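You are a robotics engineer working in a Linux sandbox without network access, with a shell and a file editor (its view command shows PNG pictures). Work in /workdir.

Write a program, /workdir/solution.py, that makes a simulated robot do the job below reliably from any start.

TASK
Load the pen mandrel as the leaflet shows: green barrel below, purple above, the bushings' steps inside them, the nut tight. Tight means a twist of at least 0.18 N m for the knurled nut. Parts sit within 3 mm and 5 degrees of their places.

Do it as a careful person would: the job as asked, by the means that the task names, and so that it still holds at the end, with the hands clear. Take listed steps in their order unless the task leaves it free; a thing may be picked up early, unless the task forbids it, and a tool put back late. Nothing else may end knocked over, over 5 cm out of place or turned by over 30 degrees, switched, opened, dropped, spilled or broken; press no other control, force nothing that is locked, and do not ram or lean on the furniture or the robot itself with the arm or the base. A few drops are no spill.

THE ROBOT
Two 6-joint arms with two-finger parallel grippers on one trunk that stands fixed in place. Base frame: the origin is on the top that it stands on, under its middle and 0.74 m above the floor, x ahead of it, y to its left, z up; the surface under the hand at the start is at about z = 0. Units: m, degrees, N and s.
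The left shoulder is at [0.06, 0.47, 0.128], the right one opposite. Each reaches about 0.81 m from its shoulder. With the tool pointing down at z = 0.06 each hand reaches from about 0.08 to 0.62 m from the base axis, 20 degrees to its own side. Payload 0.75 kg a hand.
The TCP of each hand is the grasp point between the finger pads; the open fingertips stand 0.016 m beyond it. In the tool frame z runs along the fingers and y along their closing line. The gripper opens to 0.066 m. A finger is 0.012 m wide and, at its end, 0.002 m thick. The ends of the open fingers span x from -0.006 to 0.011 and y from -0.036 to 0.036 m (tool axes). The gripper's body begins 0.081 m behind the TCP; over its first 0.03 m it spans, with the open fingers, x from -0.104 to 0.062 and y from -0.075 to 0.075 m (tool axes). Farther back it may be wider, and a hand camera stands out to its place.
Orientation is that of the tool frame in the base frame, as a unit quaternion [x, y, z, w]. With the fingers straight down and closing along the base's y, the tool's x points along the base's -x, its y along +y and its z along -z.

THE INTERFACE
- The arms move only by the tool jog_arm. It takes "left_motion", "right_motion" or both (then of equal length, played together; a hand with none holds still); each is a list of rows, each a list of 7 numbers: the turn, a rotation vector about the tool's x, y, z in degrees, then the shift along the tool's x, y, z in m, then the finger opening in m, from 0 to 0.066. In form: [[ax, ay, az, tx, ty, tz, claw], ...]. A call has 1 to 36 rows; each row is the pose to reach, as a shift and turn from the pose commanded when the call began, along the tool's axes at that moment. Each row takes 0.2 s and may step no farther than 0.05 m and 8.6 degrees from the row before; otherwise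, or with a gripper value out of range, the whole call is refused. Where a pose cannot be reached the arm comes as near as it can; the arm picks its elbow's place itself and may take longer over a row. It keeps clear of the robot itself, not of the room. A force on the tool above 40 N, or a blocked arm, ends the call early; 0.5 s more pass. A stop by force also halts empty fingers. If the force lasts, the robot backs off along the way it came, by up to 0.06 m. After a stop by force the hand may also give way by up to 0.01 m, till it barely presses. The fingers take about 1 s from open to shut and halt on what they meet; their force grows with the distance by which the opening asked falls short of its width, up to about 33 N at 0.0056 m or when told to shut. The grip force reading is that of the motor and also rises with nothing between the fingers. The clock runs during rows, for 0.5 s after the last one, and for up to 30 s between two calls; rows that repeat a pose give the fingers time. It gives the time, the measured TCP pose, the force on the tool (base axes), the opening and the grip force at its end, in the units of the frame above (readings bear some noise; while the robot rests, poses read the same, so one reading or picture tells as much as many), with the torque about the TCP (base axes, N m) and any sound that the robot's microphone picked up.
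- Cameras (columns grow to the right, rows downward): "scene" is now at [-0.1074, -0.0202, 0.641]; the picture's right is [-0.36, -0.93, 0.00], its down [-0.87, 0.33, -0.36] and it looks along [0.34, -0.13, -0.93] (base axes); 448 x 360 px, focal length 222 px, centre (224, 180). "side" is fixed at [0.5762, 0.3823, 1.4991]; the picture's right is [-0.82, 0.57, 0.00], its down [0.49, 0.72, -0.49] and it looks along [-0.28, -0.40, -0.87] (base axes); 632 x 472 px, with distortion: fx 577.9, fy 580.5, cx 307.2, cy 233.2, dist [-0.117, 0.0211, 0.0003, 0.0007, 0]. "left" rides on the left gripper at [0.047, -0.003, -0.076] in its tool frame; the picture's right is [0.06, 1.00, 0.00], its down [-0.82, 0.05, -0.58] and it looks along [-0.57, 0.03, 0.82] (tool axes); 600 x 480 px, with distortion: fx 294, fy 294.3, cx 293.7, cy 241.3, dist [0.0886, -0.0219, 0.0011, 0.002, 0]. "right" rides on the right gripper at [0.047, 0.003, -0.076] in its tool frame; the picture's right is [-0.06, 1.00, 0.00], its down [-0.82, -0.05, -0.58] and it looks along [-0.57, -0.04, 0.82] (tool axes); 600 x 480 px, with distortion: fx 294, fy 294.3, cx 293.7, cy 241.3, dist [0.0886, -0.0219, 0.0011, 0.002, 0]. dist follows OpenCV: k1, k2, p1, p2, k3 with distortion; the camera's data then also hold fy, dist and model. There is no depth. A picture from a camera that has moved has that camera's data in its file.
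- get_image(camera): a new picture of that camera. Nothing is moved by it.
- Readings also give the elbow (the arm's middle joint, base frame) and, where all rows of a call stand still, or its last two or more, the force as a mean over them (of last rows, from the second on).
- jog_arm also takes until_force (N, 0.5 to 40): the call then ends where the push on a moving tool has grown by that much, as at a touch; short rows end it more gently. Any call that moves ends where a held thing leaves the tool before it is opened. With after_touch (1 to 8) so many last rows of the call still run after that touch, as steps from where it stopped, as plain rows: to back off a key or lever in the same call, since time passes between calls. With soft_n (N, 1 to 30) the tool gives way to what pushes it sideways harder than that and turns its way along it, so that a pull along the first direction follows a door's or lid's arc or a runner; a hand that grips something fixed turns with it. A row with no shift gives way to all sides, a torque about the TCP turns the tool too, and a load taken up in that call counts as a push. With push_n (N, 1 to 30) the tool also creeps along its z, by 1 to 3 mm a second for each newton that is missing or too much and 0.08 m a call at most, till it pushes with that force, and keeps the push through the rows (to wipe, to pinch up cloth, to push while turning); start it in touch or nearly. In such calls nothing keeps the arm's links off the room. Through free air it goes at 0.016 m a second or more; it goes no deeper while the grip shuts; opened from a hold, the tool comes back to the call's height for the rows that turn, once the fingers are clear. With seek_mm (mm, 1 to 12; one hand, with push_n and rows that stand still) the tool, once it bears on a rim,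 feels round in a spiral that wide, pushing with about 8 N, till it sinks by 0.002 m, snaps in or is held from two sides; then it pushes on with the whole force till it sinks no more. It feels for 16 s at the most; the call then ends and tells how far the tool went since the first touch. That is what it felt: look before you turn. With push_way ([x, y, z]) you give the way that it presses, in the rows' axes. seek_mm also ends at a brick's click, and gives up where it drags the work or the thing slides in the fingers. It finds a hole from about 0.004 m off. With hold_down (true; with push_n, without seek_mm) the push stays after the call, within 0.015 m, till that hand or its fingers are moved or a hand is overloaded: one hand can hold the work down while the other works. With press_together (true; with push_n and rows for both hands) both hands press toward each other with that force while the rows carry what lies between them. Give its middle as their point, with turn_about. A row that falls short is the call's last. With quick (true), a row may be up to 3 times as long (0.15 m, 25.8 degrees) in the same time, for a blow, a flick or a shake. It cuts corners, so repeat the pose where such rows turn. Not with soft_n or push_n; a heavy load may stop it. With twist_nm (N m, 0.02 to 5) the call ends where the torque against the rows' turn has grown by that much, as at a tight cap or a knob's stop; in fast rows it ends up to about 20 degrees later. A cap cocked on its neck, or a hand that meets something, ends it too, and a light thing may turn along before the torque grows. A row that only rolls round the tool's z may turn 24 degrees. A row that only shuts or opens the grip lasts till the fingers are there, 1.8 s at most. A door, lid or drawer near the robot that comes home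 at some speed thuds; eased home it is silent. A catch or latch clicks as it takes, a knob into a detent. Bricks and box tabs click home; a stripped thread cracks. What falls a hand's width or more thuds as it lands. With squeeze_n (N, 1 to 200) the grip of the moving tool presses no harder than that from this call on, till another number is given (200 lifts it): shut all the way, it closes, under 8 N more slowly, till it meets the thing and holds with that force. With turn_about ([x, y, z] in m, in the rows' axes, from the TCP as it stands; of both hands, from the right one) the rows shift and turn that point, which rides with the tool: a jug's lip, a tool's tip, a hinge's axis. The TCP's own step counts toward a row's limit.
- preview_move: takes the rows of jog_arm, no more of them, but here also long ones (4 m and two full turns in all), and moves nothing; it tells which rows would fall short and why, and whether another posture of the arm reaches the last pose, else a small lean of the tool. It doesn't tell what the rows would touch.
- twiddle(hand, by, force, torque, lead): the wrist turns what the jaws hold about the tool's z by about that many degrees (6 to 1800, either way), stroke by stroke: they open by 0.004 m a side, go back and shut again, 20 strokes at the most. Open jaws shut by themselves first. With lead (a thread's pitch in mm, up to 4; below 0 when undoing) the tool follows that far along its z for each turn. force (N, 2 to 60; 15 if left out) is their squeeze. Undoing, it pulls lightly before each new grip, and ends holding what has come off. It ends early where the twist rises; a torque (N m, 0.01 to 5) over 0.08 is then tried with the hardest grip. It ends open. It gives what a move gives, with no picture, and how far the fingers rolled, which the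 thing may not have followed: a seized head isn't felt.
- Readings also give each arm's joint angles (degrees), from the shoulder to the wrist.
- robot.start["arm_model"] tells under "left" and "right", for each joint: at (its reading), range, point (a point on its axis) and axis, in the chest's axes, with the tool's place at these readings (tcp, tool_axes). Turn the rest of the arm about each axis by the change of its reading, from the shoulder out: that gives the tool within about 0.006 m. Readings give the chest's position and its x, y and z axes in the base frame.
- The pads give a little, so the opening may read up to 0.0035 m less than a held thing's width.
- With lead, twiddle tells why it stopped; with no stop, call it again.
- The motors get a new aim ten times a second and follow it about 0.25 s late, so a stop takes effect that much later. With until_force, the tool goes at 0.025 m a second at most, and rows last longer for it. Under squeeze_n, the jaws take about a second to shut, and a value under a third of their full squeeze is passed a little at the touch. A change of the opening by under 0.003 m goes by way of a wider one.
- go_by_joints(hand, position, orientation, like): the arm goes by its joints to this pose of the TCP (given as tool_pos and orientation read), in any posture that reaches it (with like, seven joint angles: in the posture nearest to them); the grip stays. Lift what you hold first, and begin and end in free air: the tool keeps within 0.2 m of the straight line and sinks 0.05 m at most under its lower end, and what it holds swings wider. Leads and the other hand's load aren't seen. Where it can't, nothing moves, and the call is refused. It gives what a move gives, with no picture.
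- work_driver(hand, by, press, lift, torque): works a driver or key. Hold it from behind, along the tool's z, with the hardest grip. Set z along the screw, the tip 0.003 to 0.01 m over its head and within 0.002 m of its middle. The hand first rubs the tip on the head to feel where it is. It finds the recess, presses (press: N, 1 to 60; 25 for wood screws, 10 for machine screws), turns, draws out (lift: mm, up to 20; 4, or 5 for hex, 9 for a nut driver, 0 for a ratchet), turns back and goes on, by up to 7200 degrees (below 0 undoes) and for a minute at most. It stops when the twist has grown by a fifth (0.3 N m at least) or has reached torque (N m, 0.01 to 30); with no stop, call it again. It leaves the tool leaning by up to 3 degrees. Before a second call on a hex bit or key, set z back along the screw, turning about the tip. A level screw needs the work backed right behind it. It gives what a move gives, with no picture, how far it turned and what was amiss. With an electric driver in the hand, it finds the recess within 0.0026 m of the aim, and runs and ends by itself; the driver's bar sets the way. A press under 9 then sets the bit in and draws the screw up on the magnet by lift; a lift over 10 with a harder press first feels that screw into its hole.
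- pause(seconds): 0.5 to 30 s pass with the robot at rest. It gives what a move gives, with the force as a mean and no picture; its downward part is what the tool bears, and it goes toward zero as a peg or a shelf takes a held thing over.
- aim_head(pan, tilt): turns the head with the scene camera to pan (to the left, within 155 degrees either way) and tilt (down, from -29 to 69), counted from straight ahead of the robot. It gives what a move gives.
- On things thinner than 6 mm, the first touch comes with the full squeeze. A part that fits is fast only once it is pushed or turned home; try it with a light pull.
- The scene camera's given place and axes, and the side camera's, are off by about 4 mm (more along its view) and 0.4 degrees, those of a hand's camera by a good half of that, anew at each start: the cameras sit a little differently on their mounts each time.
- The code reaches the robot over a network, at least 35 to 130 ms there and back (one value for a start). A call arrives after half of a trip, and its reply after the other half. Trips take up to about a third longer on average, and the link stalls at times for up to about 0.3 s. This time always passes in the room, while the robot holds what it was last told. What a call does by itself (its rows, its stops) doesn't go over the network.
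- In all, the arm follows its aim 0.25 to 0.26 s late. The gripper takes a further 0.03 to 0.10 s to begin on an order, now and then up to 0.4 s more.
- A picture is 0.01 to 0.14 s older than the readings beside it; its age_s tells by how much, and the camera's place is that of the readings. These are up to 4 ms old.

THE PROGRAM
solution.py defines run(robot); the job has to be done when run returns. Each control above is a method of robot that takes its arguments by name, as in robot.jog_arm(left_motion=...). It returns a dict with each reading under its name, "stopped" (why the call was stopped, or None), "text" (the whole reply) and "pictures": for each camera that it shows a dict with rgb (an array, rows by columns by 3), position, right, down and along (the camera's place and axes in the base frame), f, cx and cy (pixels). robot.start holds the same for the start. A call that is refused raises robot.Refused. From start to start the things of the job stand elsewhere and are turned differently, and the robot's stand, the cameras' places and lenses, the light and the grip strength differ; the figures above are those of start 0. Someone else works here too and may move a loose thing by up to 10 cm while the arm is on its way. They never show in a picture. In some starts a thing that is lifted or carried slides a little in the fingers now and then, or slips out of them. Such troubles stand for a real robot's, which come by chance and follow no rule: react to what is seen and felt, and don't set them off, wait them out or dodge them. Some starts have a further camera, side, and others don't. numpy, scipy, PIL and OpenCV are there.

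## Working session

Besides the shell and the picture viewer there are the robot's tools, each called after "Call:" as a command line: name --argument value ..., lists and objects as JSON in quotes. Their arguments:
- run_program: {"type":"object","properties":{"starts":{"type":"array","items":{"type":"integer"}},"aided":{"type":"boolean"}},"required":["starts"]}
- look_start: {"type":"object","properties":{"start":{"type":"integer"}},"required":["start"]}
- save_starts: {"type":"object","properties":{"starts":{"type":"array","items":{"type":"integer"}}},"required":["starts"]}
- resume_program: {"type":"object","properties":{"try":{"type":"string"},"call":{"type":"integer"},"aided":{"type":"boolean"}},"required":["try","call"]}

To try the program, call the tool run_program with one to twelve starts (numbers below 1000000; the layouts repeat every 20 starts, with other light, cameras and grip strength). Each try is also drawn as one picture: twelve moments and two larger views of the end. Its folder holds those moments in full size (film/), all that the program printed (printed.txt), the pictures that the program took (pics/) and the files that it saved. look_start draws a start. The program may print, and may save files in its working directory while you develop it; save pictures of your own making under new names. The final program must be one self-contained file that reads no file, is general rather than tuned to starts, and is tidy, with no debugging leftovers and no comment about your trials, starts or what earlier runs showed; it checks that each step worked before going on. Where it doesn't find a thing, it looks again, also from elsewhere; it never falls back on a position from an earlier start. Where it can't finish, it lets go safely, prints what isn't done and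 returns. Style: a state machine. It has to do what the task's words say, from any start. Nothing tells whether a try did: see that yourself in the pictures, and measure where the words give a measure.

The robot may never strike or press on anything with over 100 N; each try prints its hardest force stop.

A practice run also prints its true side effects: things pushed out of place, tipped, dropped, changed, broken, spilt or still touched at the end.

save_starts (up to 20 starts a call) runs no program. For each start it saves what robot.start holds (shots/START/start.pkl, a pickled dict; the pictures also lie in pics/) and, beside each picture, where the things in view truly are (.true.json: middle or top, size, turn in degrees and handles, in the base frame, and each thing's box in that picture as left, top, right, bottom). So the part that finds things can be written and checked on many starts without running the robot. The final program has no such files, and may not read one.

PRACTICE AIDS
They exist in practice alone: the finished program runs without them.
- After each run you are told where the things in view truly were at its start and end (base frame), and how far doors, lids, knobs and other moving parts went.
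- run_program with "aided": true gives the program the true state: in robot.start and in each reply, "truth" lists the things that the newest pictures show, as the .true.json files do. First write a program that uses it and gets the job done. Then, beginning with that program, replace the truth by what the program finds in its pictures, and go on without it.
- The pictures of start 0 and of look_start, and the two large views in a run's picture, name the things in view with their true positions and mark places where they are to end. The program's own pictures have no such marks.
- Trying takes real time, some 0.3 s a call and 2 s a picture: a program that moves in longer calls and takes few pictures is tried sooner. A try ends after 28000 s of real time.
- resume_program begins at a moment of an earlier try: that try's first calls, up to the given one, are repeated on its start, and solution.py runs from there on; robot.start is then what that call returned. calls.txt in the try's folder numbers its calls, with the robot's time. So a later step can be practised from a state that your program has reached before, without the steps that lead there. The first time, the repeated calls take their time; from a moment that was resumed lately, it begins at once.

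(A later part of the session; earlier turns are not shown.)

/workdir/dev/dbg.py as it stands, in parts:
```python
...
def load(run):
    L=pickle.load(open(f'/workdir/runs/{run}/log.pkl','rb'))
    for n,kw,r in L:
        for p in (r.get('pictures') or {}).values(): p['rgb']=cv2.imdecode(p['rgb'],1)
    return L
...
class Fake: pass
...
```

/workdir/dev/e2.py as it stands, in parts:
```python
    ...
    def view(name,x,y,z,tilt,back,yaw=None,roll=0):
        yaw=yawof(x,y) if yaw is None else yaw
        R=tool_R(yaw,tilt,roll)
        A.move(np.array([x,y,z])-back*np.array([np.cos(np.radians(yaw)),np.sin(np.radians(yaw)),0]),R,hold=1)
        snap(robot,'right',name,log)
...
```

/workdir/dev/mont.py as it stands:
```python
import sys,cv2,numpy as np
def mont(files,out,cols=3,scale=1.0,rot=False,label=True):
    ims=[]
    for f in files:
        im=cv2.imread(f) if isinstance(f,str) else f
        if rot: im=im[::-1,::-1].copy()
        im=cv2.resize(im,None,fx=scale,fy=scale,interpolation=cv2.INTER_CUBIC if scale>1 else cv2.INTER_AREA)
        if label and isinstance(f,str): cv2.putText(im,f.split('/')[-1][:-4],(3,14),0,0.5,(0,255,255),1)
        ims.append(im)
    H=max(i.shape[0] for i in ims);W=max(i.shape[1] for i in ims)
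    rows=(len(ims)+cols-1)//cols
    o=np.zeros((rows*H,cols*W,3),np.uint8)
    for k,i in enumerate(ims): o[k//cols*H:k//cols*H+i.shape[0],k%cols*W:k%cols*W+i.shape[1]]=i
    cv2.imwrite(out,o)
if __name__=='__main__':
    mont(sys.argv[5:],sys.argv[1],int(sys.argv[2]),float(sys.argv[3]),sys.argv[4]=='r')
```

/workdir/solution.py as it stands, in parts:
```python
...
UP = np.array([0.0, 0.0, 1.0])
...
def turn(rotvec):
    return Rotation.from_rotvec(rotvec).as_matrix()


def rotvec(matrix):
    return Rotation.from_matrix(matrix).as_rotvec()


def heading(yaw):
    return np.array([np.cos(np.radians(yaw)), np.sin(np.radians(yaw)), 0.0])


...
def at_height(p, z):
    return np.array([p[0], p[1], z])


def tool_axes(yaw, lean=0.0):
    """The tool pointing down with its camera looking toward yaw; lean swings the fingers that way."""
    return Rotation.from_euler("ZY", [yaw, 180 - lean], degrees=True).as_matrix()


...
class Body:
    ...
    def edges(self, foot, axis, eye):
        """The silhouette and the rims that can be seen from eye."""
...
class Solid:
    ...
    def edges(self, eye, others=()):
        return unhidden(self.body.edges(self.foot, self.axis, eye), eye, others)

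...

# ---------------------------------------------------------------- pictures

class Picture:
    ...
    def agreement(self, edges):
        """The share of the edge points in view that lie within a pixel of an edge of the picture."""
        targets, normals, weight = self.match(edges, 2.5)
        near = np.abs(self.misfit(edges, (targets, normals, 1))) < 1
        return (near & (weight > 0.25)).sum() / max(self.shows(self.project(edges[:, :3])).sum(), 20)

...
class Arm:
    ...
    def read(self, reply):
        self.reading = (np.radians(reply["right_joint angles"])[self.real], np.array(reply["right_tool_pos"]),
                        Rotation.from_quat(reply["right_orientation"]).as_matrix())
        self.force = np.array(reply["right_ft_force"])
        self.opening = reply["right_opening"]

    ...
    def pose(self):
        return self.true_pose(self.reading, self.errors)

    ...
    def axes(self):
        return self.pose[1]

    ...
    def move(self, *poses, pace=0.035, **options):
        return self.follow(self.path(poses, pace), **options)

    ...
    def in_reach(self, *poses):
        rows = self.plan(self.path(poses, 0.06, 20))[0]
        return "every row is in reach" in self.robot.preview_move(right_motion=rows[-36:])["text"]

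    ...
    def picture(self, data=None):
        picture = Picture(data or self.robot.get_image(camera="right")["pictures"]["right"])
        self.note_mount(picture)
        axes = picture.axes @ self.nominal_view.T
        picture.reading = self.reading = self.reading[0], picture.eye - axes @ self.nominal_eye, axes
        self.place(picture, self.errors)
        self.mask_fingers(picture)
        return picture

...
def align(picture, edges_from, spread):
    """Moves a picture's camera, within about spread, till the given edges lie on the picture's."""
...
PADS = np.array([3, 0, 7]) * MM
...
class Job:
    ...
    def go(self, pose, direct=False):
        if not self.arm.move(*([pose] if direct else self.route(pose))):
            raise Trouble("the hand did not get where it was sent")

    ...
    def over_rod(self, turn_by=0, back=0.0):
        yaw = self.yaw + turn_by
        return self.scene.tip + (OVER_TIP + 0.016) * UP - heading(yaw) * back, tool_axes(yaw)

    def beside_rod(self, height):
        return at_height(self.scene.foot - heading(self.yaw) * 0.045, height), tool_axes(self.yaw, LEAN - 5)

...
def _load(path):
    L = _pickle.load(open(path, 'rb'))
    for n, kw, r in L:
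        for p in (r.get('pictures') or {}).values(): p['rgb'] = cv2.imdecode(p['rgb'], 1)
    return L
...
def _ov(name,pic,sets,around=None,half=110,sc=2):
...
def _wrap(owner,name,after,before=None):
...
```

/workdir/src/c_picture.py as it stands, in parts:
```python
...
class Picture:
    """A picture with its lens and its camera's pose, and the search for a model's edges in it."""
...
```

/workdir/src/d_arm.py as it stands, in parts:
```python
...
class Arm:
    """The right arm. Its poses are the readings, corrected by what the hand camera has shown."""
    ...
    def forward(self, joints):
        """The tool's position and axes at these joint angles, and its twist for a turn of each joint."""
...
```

View /workdir/view/a.png

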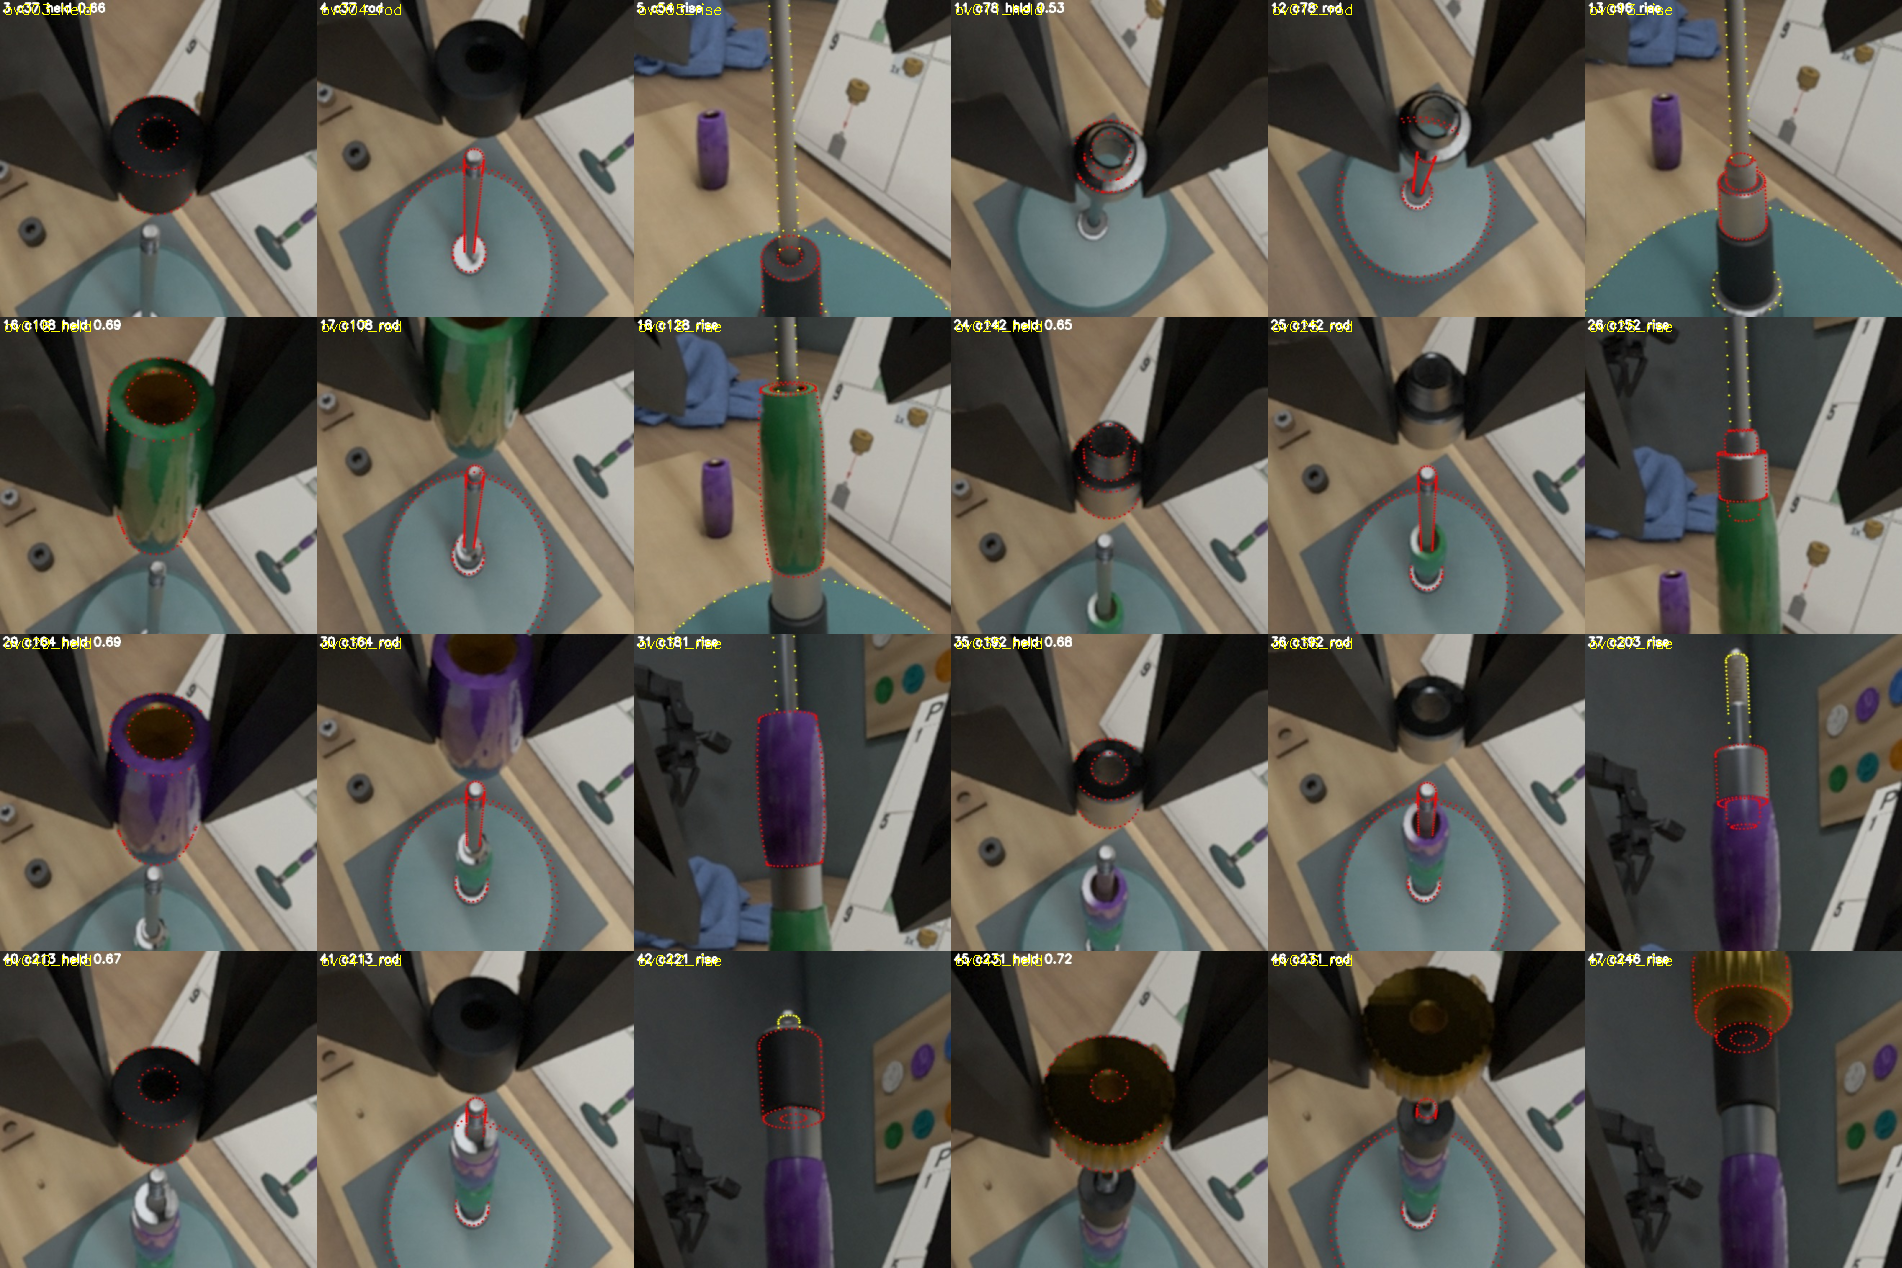

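```bash
cd /workdir/dev && cat > replay.py <<'E'
# offline replay of a run's own program over its log; gives job at the point where the log ends (or at call n)
import sys,os,pickle,glob,io,contextlib
class End(Exception): pass
def replay(run,upto=None,quiet=True,src=None):
    os.makedirs('/tmp/rp',exist_ok=True); os.chdir('/tmp/rp')
    G={'__name__':'sol'}
    import types; m=types.ModuleType('sol'); sys.modules['sol']=m; G=m.__dict__
    exec(compile(src or open(f'/workdir/runs/{run}/solution.py').read(),'sol','exec'),G)
    L=G['_load'](f'/workdir/runs/{run}/log.pkl')[:None if upto is None else upto+1]
    class R:
        Refused=ValueError; start=None
        def __getattr__(s,n): raise End()
    jobs=[]; init=G['Job'].__init__
    def i2(s,*a): jobs.append(s); init(s,*a)
    G['Job'].__init__=i2
    G['_LOG']=G['_Log'](R(),L)
    with contextlib.redirect_stdout(io.StringIO() if quiet else sys.stdout):
        try: G['_run'](G['_LOG'])
        except End: pass
    return G,jobs[0]
E
cat > t23.py <<'E'
from replay import *
G,job=replay('009_start6'); globals().update({k:v for k,v in G.items() if not k.startswith('__')})
from mont import mont
L=_load('/workdir/runs/009_start6/log.pkl')
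A=job.arm; print(np.degrees(A.errors).round(2),job.scene)
ims=[]
for k,(n,kw,rep) in enumerate(L):
    if 'right_tool_pos' in rep: A.read(rep)
    if n=='get_image' and k>1:
        p=A.picture(rep['pictures']['right']); sc=job.scene
        e0,a0=p.eye,p.axes; g0=p.agreement(sc.edges(p.eye)); _ov('x',p,[sc.edges(p.eye)],sc=1)
        align(p,sc.edges,np.r_[np.full(3,np.radians(1.)),np.full(3,.004)])
        tcp=e0+a0@A.view.T@(-A.eye); tcp2=p.eye+p.axes@A.view.T@(-A.eye)
        print(k,np.degrees(A.reading[0]).round(),np.degrees(rotvec(p.axes@a0.T)).round(2),((tcp2-tcp)*1e3).round(1),round(g0,2),round(p.agreement(sc.edges(p.eye)),2))
mont(sorted(glob.glob('/tmp/rp/ov*_x.jpg')),'/workdir/view/a.png',4,.8)
E
rm -rf /tmp/rp; python t23.py
```

```text
[-0.4  -0.07  1.78  2.69  4.17 -0.28 -1.43 -1.73 -0.36 -0.55  0.03 -0.13  0.43 -0.  ] Scene(board=array([ 0.1919, -0.2275,  0.016 ]), yaw=np.float64(90.56682949693374), foot=array([ 0.1915, -0.2277,  0.016 ]))
4 [ 59. -14.  94.  -1. 101.   1.] [-0.18  0.2   0.06] [0.4 0.3 0.4] 0.82 0.93
7 [ 59. -14.  94.  -2.  99. -81.] [ 0.09 -0.    0.  ] [ 0.4 -0.6 -0.3] 0.89 0.93
10 [ 62. -15.  95.  -2.  99.  73.] [0.08 0.45 0.01] [ 1.4 -0.4 -0.2] 0.8 0.93
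13 [ 59. -56. 158.  -4.  26.   1.] [ 0.32 -0.04  0.01] [-0.2  0.3 -0.9] 0.74 0.89
16 [73. 24. 72. -2. 84. 69.] [-0.12 -0.03 -0.05] [ 1.6 -1.2 -2.1] 0.64 0.8
19 [70.  8. 93. -2. 78. 66.] [-0.21  0.39 -0.39] [ 2.1 -0.5 -1.6] 0.68 0.91
22 [ 37. -34. 132.  -1.  79.  33.] [0.27 0.16 0.04] [ 1.  -0.7 -1.4] 0.65 0.84
25 [ 11. -42. 137.  -1.  83.   6.] [ 0.08 -0.14 -0.17] [ 0.9  0.8 -1.4] 0.44 0.79
30 [ 54. -31. 148.  -3.  61. -19.] [-0.05 -0.1  -0.32] [ 0.  -1.2 -1.7] 0.26 0.75
32 [ 54. -24. 153.  -2.  49. -18.] [ 0.86  0.17 -0.45] [-0.1 -1.8 -3.5] 0.14 0.7
37 [ 61. -14.  93.  -2.  99.  -4.] [ 0.3  -0.11  0.15] [-1.1 -2.3 -0. ] 0.73 0.86
55 [ 62. -56. 158.  -3.  27.  -2.] [-0.38 -0.47 -4.51] [10.5 -7.7 -2. ] 0.04 0.81
```

View /workdir/view/a.png

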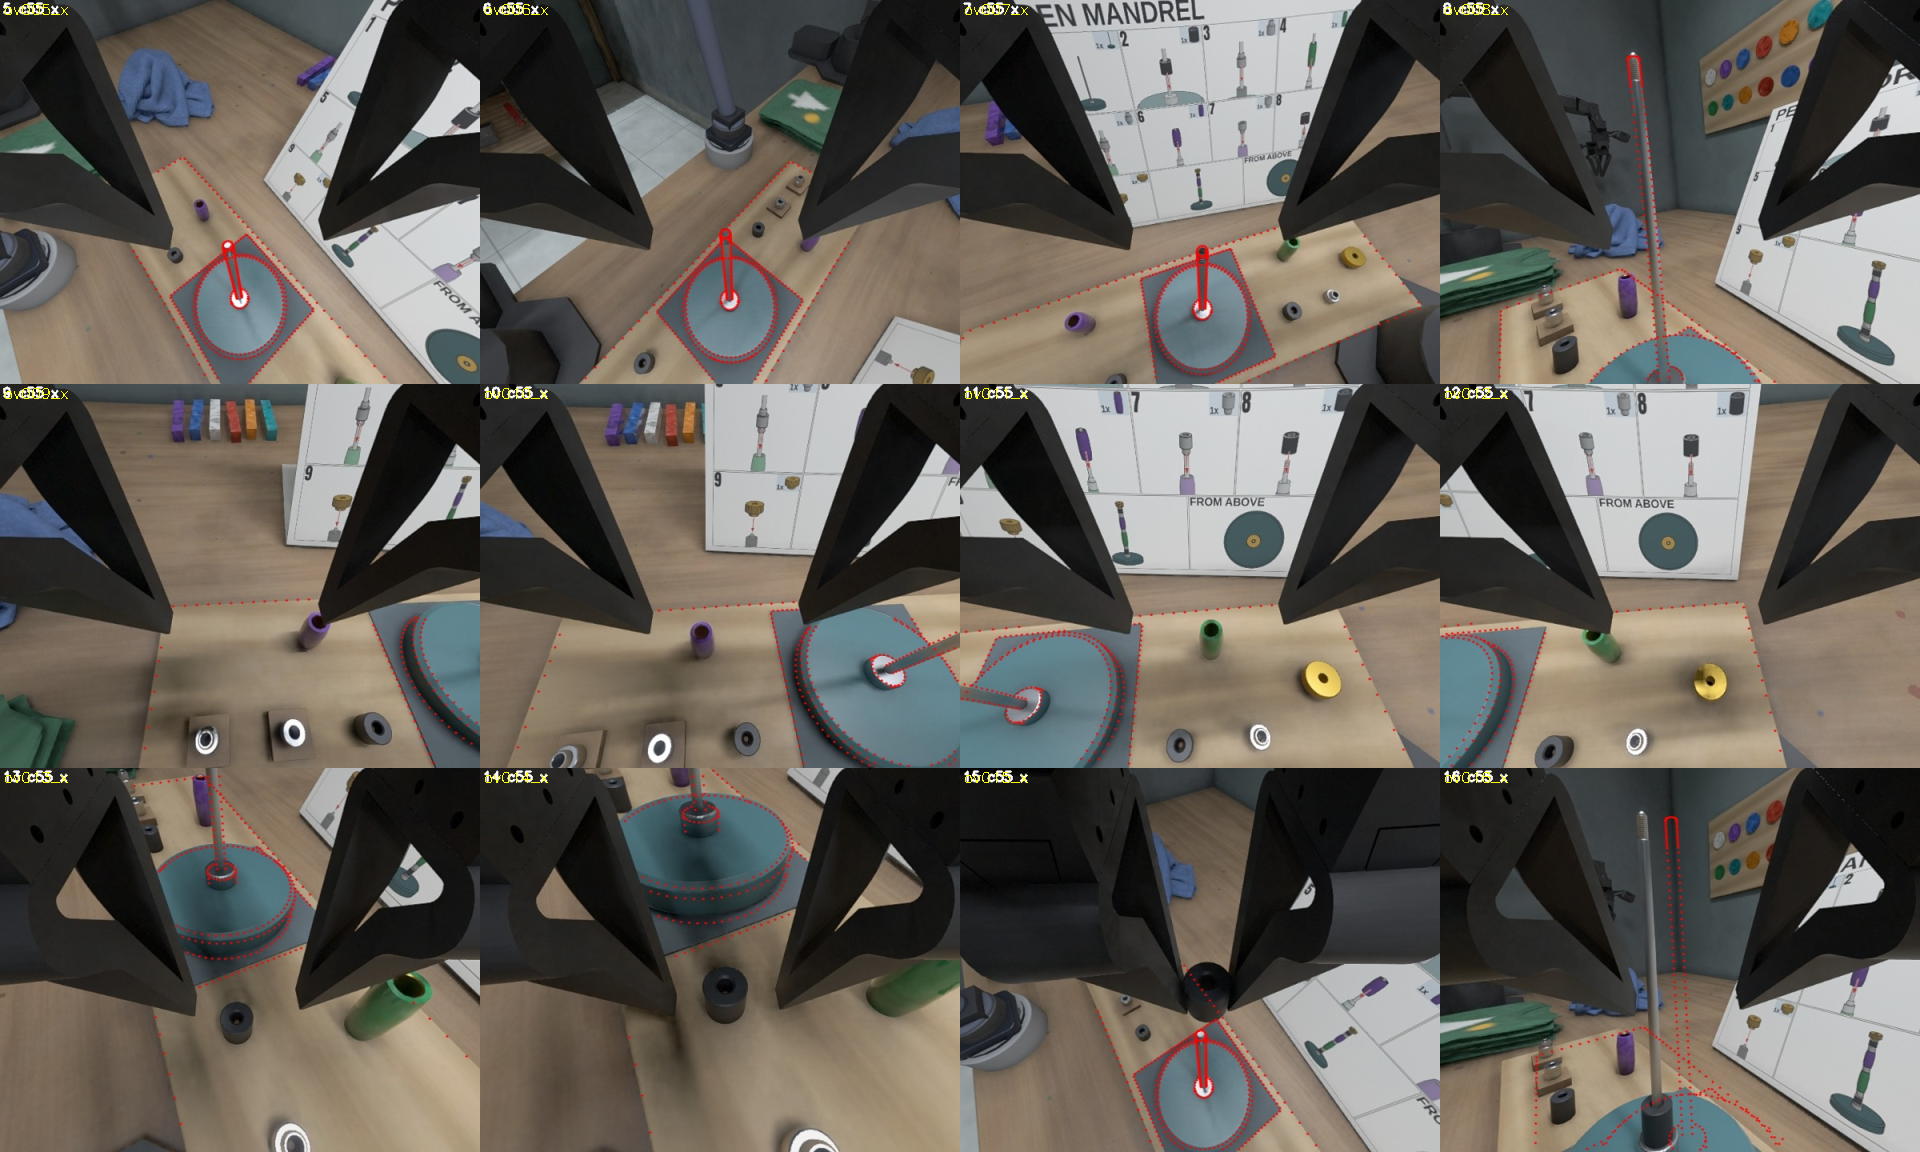

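```bash
cd /workdir/dev && cat > t24.py <<'E'
from dbg import *
L=load('009_start6')
r=Fake(); r.start=L[0][2]; A=Arm(r)
for k,(n,kw,rep) in enumerate(L):
    if 'right_tool_pos' in rep: A.read(rep); last=rep
    if n=='get_image':
        p=Picture(rep['pictures']['right']); q,pos,ax=A.reading
        f=A.forward(q)
        print(k,'eye in tool',((p.eye-pos)@ax*1e3).round(1),np.degrees(rotvec(ax.T@p.axes@A.nominal_view.T)).round(2),'fk diff',((f[0]-pos)*1e3).round(1),np.degrees(rotvec(f[1]@ax.T)).round(1),rep['pictures']['right'].get('age_s'),last['chest position'])
for k in (53,54): print(L[k][1], L[k][2]['text'])
E
python t24.py; ls ../runs/009_start6/film ../runs/009_start6/pics | tail -40 | tr '\n' ' '
```

```text
1 eye in tool [ 46.6   3.4 -74.5] [-0.01 -0.07 -0.  ] fk diff [-0.1 -0.1 -0.1] [-0.  -0.1 -0.1] 0.043 [-0.0, 0.0001, 0.1279]
4 eye in tool [ 46.3   3.  -74.9] [-0.1   0.08  0.06] fk diff [ 0.   0.  -0.3] [-0.1  0.1 -0. ] 0.031 [-0.0, 0.0001, 0.1279]
7 eye in tool [ 47.2   2.6 -74.6] [-0.13 -0.22 -0.03] fk diff [ 0.1  0.3 -0.6] [-0.   0.1 -0.1] 0.048 [-0.0, 0.0001, 0.1279]
10 eye in tool [ 47.    3.3 -74.8] [-0.01  0.04  0.06] fk diff [ 0.  -0.1  0.1] [ 0.   0.  -0.1] 0.036 [-0.0, 0.0001, 0.1279]
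13 eye in tool [ 47.5   3.2 -74.8] [-0.03  0.03  0.08] fk diff [-0.1 -0.1 -0.1] [-0. -0. -0.] 0.023 [-0.0, 0.0001, 0.1279]
16 eye in tool [ 47.1   3.4 -74.9] [-0.05  0.06 -0.01] fk diff [-0.2  0.1 -0.4] [-0.   0.   0.1] 0.048 [-0.0, 0.0001, 0.1279]
19 eye in tool [ 46.9   2.7 -74.6] [ 0.07  0.16 -0.07] fk diff [-0.1  0.1 -0.1] [-0.1  0.1 -0. ] 0.037 [-0.0, 0.0001, 0.1279]
22 eye in tool [ 46.9   3.2 -74.4] [-0.02  0.02  0.01] fk diff [-0.2  0.2 -0.1] [ 0.1 -0.  -0. ] 0.035 [-0.0, 0.0001, 0.1279]
25 eye in tool [ 47.2   3.4 -74.9] [ 0.08  0.04 -0.05] fk diff [ 0.2 -0.   0. ] [-0.1 -0.1  0. ] 0.031 [-0.0, 0.0001, 0.1279]
30 eye in tool [ 46.6   3.2 -74.9] [-0.09 -0.06 -0.06] fk diff [-0.1  0.3  0.1] [ 0.1 -0.   0.1] 0.038 [-0.0, 0.0001, 0.1279]
32 eye in tool [ 46.5   2.8 -74.8] [-0.27  0.08 -0.1 ] fk diff [ 0.2 -0.1  0.1] [0. 0. 0.] 0.05 [-0.0, 0.0001, 0.1279]
37 eye in tool [ 46.7   2.8 -74.6] [-0.1  -0.06  0.05] fk diff [0.4 0.1 0. ] [ 0.1 -0.  -0.1] 0.052 [-0.0, 0.0001, 0.1279]
55 eye in tool [ 47.2   3.1 -74.8] [ 0.05 -0.05  0.08] fk diff [-0.3  0.2  0.2] [ 0.1 -0.  -0.1] 0.025 [-0.0, 0.0001, 0.1279]
{'right_motion': [[0.8963258614767782, 2.8688201665178252, 0.16459868085388668, 0.010453921398523802, -0.0038629328920965194, -0.02278646756750999, 0.045], [1.6175615891909667, 5.456835228398765, 0.3345151686510323, 0.017089585858755297, -0.007172264643494078, -0.04402495181788749, 0.045]]} time: 119.3
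left_tool_pos: [0.3949, 0.4693, 0.2026]
left_orientation: [-0.001, 1.0, -0.001, -0.006]
left_ft_force: [0.1, -0.2, 0.5]
left_ft_torque: [0.02, 0.01, -0.02]
left_opening: 0.0661
left_grasp_force: 0.1
left_joint angles: [0.1, -3.9, 0.0, 99.5, 0.1, 85.2, 0.1]
left_elbow: [0.0995, 0.4696, 0.4318]
right_tool_pos: [0.1705, -0.266, 0.1224]
right_orientation: [-0.501, 0.744, 0.202, 0.393]
right_ft_force: [1.9, 3.3, 1.4]
right_ft_torque: [0.1, -0.07, -0.03]
right_opening: 0.0452
right_grasp_force: 0.1
right_joint angles: [62.5, -53.3, 0.0, 165.0, -3.9, 16.0, -2.2]
right_elbow: [-0.0335, -0.6522, 0.3567]
right joints allow a turn about the tool's z of: [180.0, -170.0]
chest position: [-0.0, 0.0001, 0.1279]
chest axes: [[1.0, 0.0, 0.0], [0.0, 1.0, 0.0], [0.0, 0.0, 1.0]]
head pan, tilt: [-21.8, 64.1]
{'right_motion': [[0.3097801718300928, -0.392666639322889, 0.21334836406129945, -0.021964913905787226, -0.003532871341751713, -0.01236554371875016, 0.045], [0.5627466881179953, -0.07863637414695497, 0.4635753358395917, -0.038019566648097795, -0.006598303792072819, -0.023759432173136537, 0.045]]} time: 120.4
left_tool_pos: [0.3949, 0.4693, 0.2026]
left_orientation: [-0.001, 1.0, -0.001, -0.006]
left_ft_force: [-0.3, 0.1, 0.4]
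left_ft_torque: [-0.01, 0.0, -0.01]
left_opening: 0.0661
left_grasp_force: 0.0
left_joint angles: [0.1, -3.9, 0.0, 99.5, 0.1, 85.2, 0.1]
left_elbow: [0.0995, 0.4696, 0.4318]
right_tool_pos: [0.1756, -0.2664, 0.1587]
right_orientation: [-0.495, 0.753, 0.194, 0.388]
right_ft_force: [-0.2, 1.2, -5.7]
right_ft_torque: [0.17, -0.16, 0.01]
right_opening: 0.0452
right_grasp_force: 0.1
right_joint angles: [61.8, -56.1, 0.0, 157.9, -3.4, 26.8, -2.5]
right_elbow: [-0.0395, -0.6604, 0.3439]
right joints allow a turn about the tool's z of: [180.0, -170.0]
chest position: [-0.0, 0.0001, 0.1279]
chest axes: [[1.0, 0.0, 0.0], [0.0, 1.0, 0.0], [0.0, 0.0, 1.0]]
head pan, tilt: [-21.8, 64.1]
06_76s.png 07_87s.png 08_95s.png 09_100s.png 10_117s.png 11_121s.png  ../runs/009_start6/pics: 000_left.json 000_left.png 000_right.json 000_right.png 000_scene.json 000_scene.png 001_right.json 001_right.png 005_right.json 005_right.png 009_right.json 009_right.png 013_right.json 013_right.png 017_right.json 017_right.png 021_right.json 021_right.png 024_right.json 024_right.png 028_right.json 028_right.png 032_right.json 032_right.png 039_right.json 039_right.png 041_right.json 041_right.png 047_right.json 047_right.png 069_right.json 069_right.png 
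```

View /workdir/runs/009_start6/film.png

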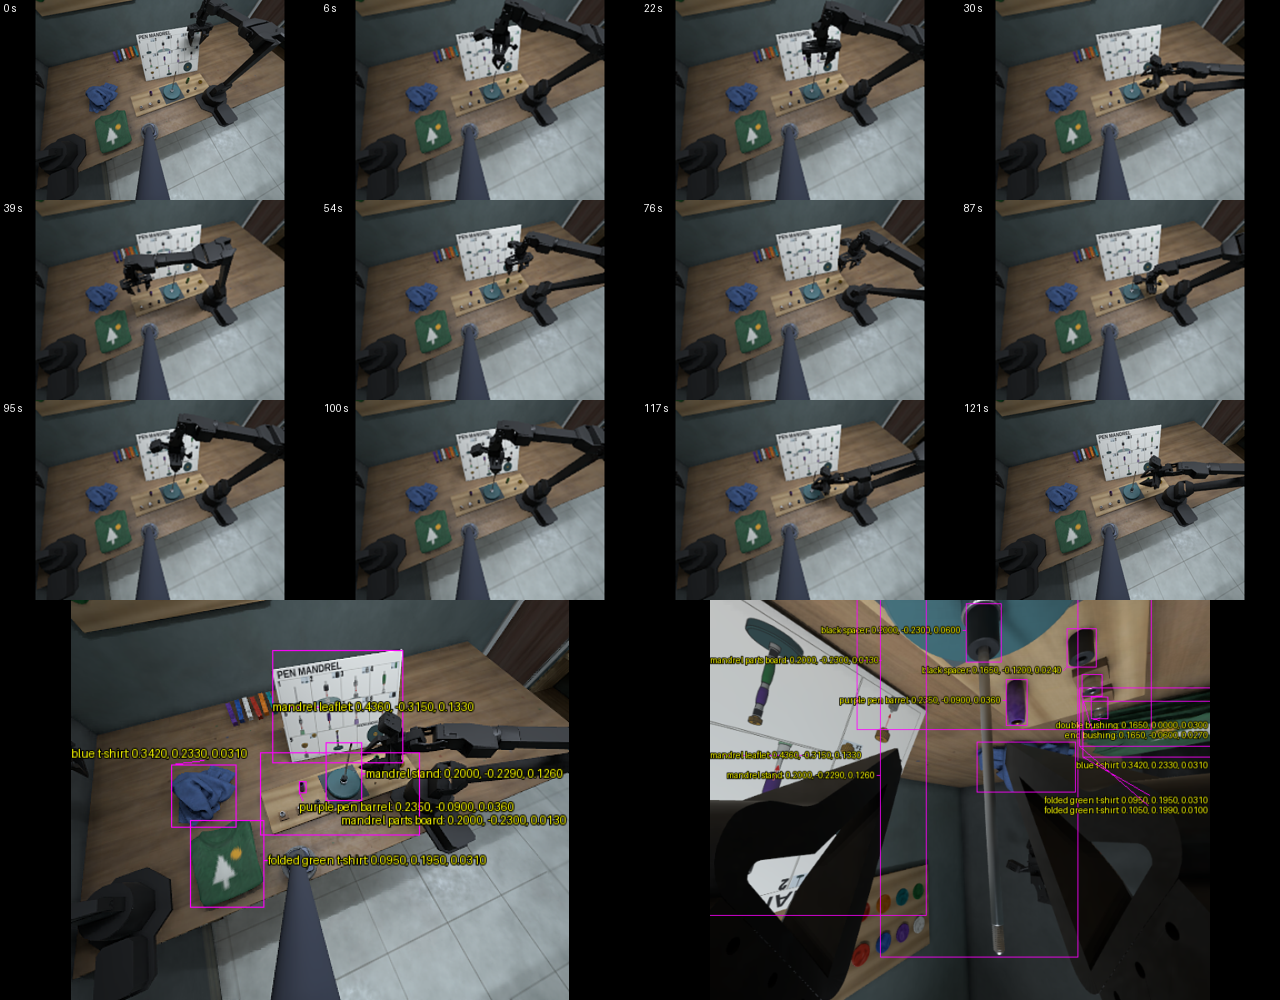

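```bash
cd /workdir && tail -32 runs/009_start6/calls.txt | cut -c1-150; wc -l runs/009_start6/calls.txt
```

```text
24 55.4 s jog_arm
25 55.5 s get_image
26 75.9 s preview_move
27 76.0 s preview_move
28 76.1 s preview_move
29 81.6 s jog_arm
30 81.7 s get_image
31 84.0 s jog_arm
32 84.1 s get_image
33 85.1 s jog_arm
34 86.8 s jog_arm
35 88.5 s jog_arm
36 91.7 s jog_arm
37 91.8 s get_image
38 94.5 s jog_arm
39 95.3 s jog_arm
40 96.2 s jog_arm
41 97.0 s jog_arm
42 97.8 s jog_arm
43 98.6 s jog_arm
44 100.2 s jog_arm
45 102.9 s jog_arm
46 104.1 s jog_arm
47 106.3 s jog_arm
48 108.4 s jog_arm
49 110.4 s jog_arm
50 111.6 s jog_arm
51 116.7 s jog_arm
52 118.3 s jog_arm
53 119.3 s jog_arm
54 120.4 s jog_arm
55 120.5 s get_image
55 runs/009_start6/calls.txt
```

```bash
cd /workdir && cp runs/009_start6/solution.py solution.py && cat >> solution.py <<'E'

_RESUME=('/workdir/runs/009_start6/log.pkl',55)
_jobs=[]; _wrap(Job,'__init__',lambda r,j,*a:_jobs.append(j))
_run0=_run
def _run(robot):
    _run0(robot); job=_jobs[0]; A=job.arm; sc=job.scene
    print('=====')
    def m(tag):
        p=A.picture(); e0,a0=p.eye,p.axes
        align(p,sc.edges,np.r_[np.full(3,np.radians(1.5)),np.full(3,.005)])
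        tcp=e0+a0@A.view.T@(-A.eye); tcp2=p.eye+p.axes@A.view.T@(-A.eye)
        print(tag,np.degrees(A.reading[0]).round(1),np.degrees(rotvec(p.axes@a0.T)).round(2),((tcp2-tcp)*1e3).round(1),round(p.agreement(sc.edges(p.eye)),2),A.force,A.reply['right_ft_torque'])
    S=job.beside_rod(.16)
    def sw(pose,d): R=turn([0,0,np.radians(d)]); return A.shoulder+R@(pose[0]-A.shoulder),R@pose[1]
    m('same')
    A.move(sw(S,8)); m('+8'); A.move(S); m('back')
    A.move(sw(S,-8)); m('-8'); A.move(S); m('back')
    job.go(job.over_rod()); m('over')
    job.go(S); m('side')
    for y in (3,-3):
        A.move((S[0],S[1]@turn([np.radians(y),0,0]))); m('wag%d'%y)
    A.move((at_height(S[0],.12),S[1])); m('low')
    job.go(job.over_rod(-40,.05))
    q0=A.reading
    e=A.errors.copy(); A.errors=e*0
    for r in (.116,.126):
      for swing in (-30,-15,0,15,30):
        o=''
        for lean in (0,-5,-10,-15,-20,-25,-30,-40):
            R=tool_axes(34+swing,lean); p=at_height(A.shoulder+heading(34)*r,.026)-R@PADS
            o+='+' if A.in_reach((p+.15*UP,R),(p,R)) else '.'
        print(r,swing,o)
E
```

```text
(no output)
```

Call:
resume_program --try "009_start6" --call 55 --aided true

```text
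start 6: the program ran to its end; ended at 194 s after 100 calls; force stops 0; side effects: none; picture: runs/010_start6/film.png
truly, at the start (base frame, m): green pen barrel middle [0.235, -0.37, 0.041], turned 90.0 degrees; purple pen barrel middle [0.235, -0.09, 0.036], turned 90.0 degrees; knurled nut middle [0.2, -0.46, 0.023], turned -90.0 degrees; mandrel leaflet middle [0.436, -0.315, 0.133], turned -97.0 degrees; blue t-shirt middle [0.342, 0.233, 0.031]; mandrel stand middle [0.2, -0.23, 0.126], turned -90.0 degrees; mandrel parts board middle [0.2, -0.23, 0.013], turned -90.0 degrees; folded green t-shirt middle [0.095, 0.195, 0.031], turned -89.0 degrees
truly, at the end (base frame, m): black spacer middle [0.165, -0.12, 0.024], turned 90.0 degrees; end bushing middle [0.165, -0.4, 0.025], turned 90.0 degrees; green pen barrel middle [0.235, -0.37, 0.041], turned 90.0 degrees; double bushing middle [0.165, 0.0, 0.03], turned 90.0 degrees; purple pen barrel middle [0.235, -0.09, 0.036], turned 90.0 degrees; end bushing middle [0.165, -0.06, 0.027], turned 90.0 degrees; black spacer middle [0.201, -0.23, 0.06], turned 95.0 degrees; knurled nut middle [0.2, -0.46, 0.023], turned -90.0 degrees; mandrel stand middle [0.2, -0.23, 0.126], turned -90.0 degrees; mandrel parts board middle [0.2, -0.23, 0.013], turned -90.0 degrees; blue t-shirt middle [0.342, 0.233, 0.031]; mandrel leaflet middle [0.436, -0.315, 0.133], turned -97.0 degrees; folded green t-shirt middle [0.095, 0.195, 0.031], turned -89.0 degrees; folded green t-shirt middle [0.105, 0.199, 0.01], turned -91.0 degrees
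[ 1.1  0.  -1.9] axis [0.2 0. ] -> [2.  0.2]
      rod [ 0.2 -0.2 -0.   0.1  0.4 -0.7] agr 0.85
      truth: [ 0.2  -0.23] yaw -90.0 black spacer [4.0, 0.0] z[0.274, 0.294] t1
[37] t=91.7 thread black spacer
      settle True [-0.  -0.1  0.   0.3  0.3  0.4]
   [44] {'until_force': 12} p [ 0.1928 -0.2239  0.2389] f [1.3 4.4 4.2] w 0.0176 
      down_to 0.2203 left 0.9
[44] t=100.2 lower black spacer
[44] t=100.2 lean_back black spacer
   [45] {'until_force': 12} p [ 0.1931 -0.2237  0.1916] f [-1.9 -2.5  6.2] w 0.0175 
      down_to 0.1753 left -1.5
   [46] {'squeeze_n': 4} p [ 0.1931 -0.2233  0.1897] f [-0.7  0.1  3.6] w 0.018 
   [50] {'squeeze_n': 200} p [ 0.1907 -0.229   0.1932] f [-3.2 -6.5 -4. ] w 0.0174 
   [51] {'until_force': 12} p [ 0.1856 -0.2262  0.1043] f [  6.9   9.3 -10.1] w 0.0174 ["stopped in row 20 (right hand): the force on the tool changed by as much as was asked; the commanded pose now lies on the row's line, as far along as the tool got"]
      down_to 0.0777 left 8.2
[51] t=116.7 let_go black spacer
[53] t=119.3 check black spacer
the mandrel is not where it was
=====
same [ 61.8 -56.1 157.9  -3.4  26.8  -2.5] [ 0.31 -0.1  -0.11] [-0.7 -0.1 -1.2] 0.84 [-0.2  1.2 -5.7] [0.17, -0.16, 0.01]
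+8 [ 70.3 -56.1 157.7  -3.7  26.5  -2.5] [ 0.31 -0.07 -0.01] [-1.  -0.  -1.1] 0.86 [ 1.5  2.4 -2.9] [0.23, -0.06, 0.03]
back [ 63.3 -56.3 157.5  -5.7  27.5   0.3] [ 0.36 -0.03 -0.05] [-1.  -0.1 -1.1] 0.85 [-1.8 -3.4 -3.5] [0.04, 0.04, -0.05]
-8 [ 53.2 -56.2 158.   -0.8  26.2  -5.7] [ 0.41 -0.02 -0.09] [-0.3 -0.1 -0.9] 0.82 [-1.9  0.3  4.8] [-0.19, 0.05, 0.02]
back [ 61.6 -56.  157.4  -2.5  26.7  -3.8] [ 0.39 -0.07 -0.07] [-0.7 -0.1 -1. ] 0.82 [-1.2 -2.  -4.1] [0.2, -0.03, 0.02]
over [ 61.8 -13.9  93.4  -1.9  99.   -3.9] [ 0.35 -0.19  0.08] [-1.6 -2.6 -0.1] 0.84 [-2.7 -5.1 -5.9] [0.2, -0.04, 0.01]
side [ 63.9 -55.4 157.8  -7.4  26.2   2.1] [ 0.31 -0.09 -0.02] [-0.9 -0.1 -1.5] 0.83 [-0.8 -0.5  4.3] [-0.23, 0.03, -0.05]
wag3 [ 69.8 -55.7 157.2 -20.2  28.4  16.9] [ 0.25 -0.04 -0.1 ] [-0.4 -0.4 -2.1] 0.87 [ 1.9  0.7 -3.8] [0.22, -0.01, 0.09]
wag-3 [ 55.1 -56.1 157.4  12.5  27.2 -22. ] [ 0.37 -0.24 -0.05] [-0.2 -0.  -0.8] 0.85 [-0.2 -0.6  1.7] [0.15, -0.15, -0.04]
low [ 60.4 -51.8 164.1   2.   17.   -8.3] [0.33 0.02 0.  ] [-1.3  0.8 -0.1] 0.73 [ 0.  -0.4  4.3] [-0.1, 0.1, -0.01]
0.116 -30 ........
0.116 -15 ........
0.116 0 ........
0.116 15 ........
0.116 30 ........
0.126 -30 ........
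0.126 -15 ........
0.126 0 ..+++++.
0.126 15 ........
0.126 30 ........
```

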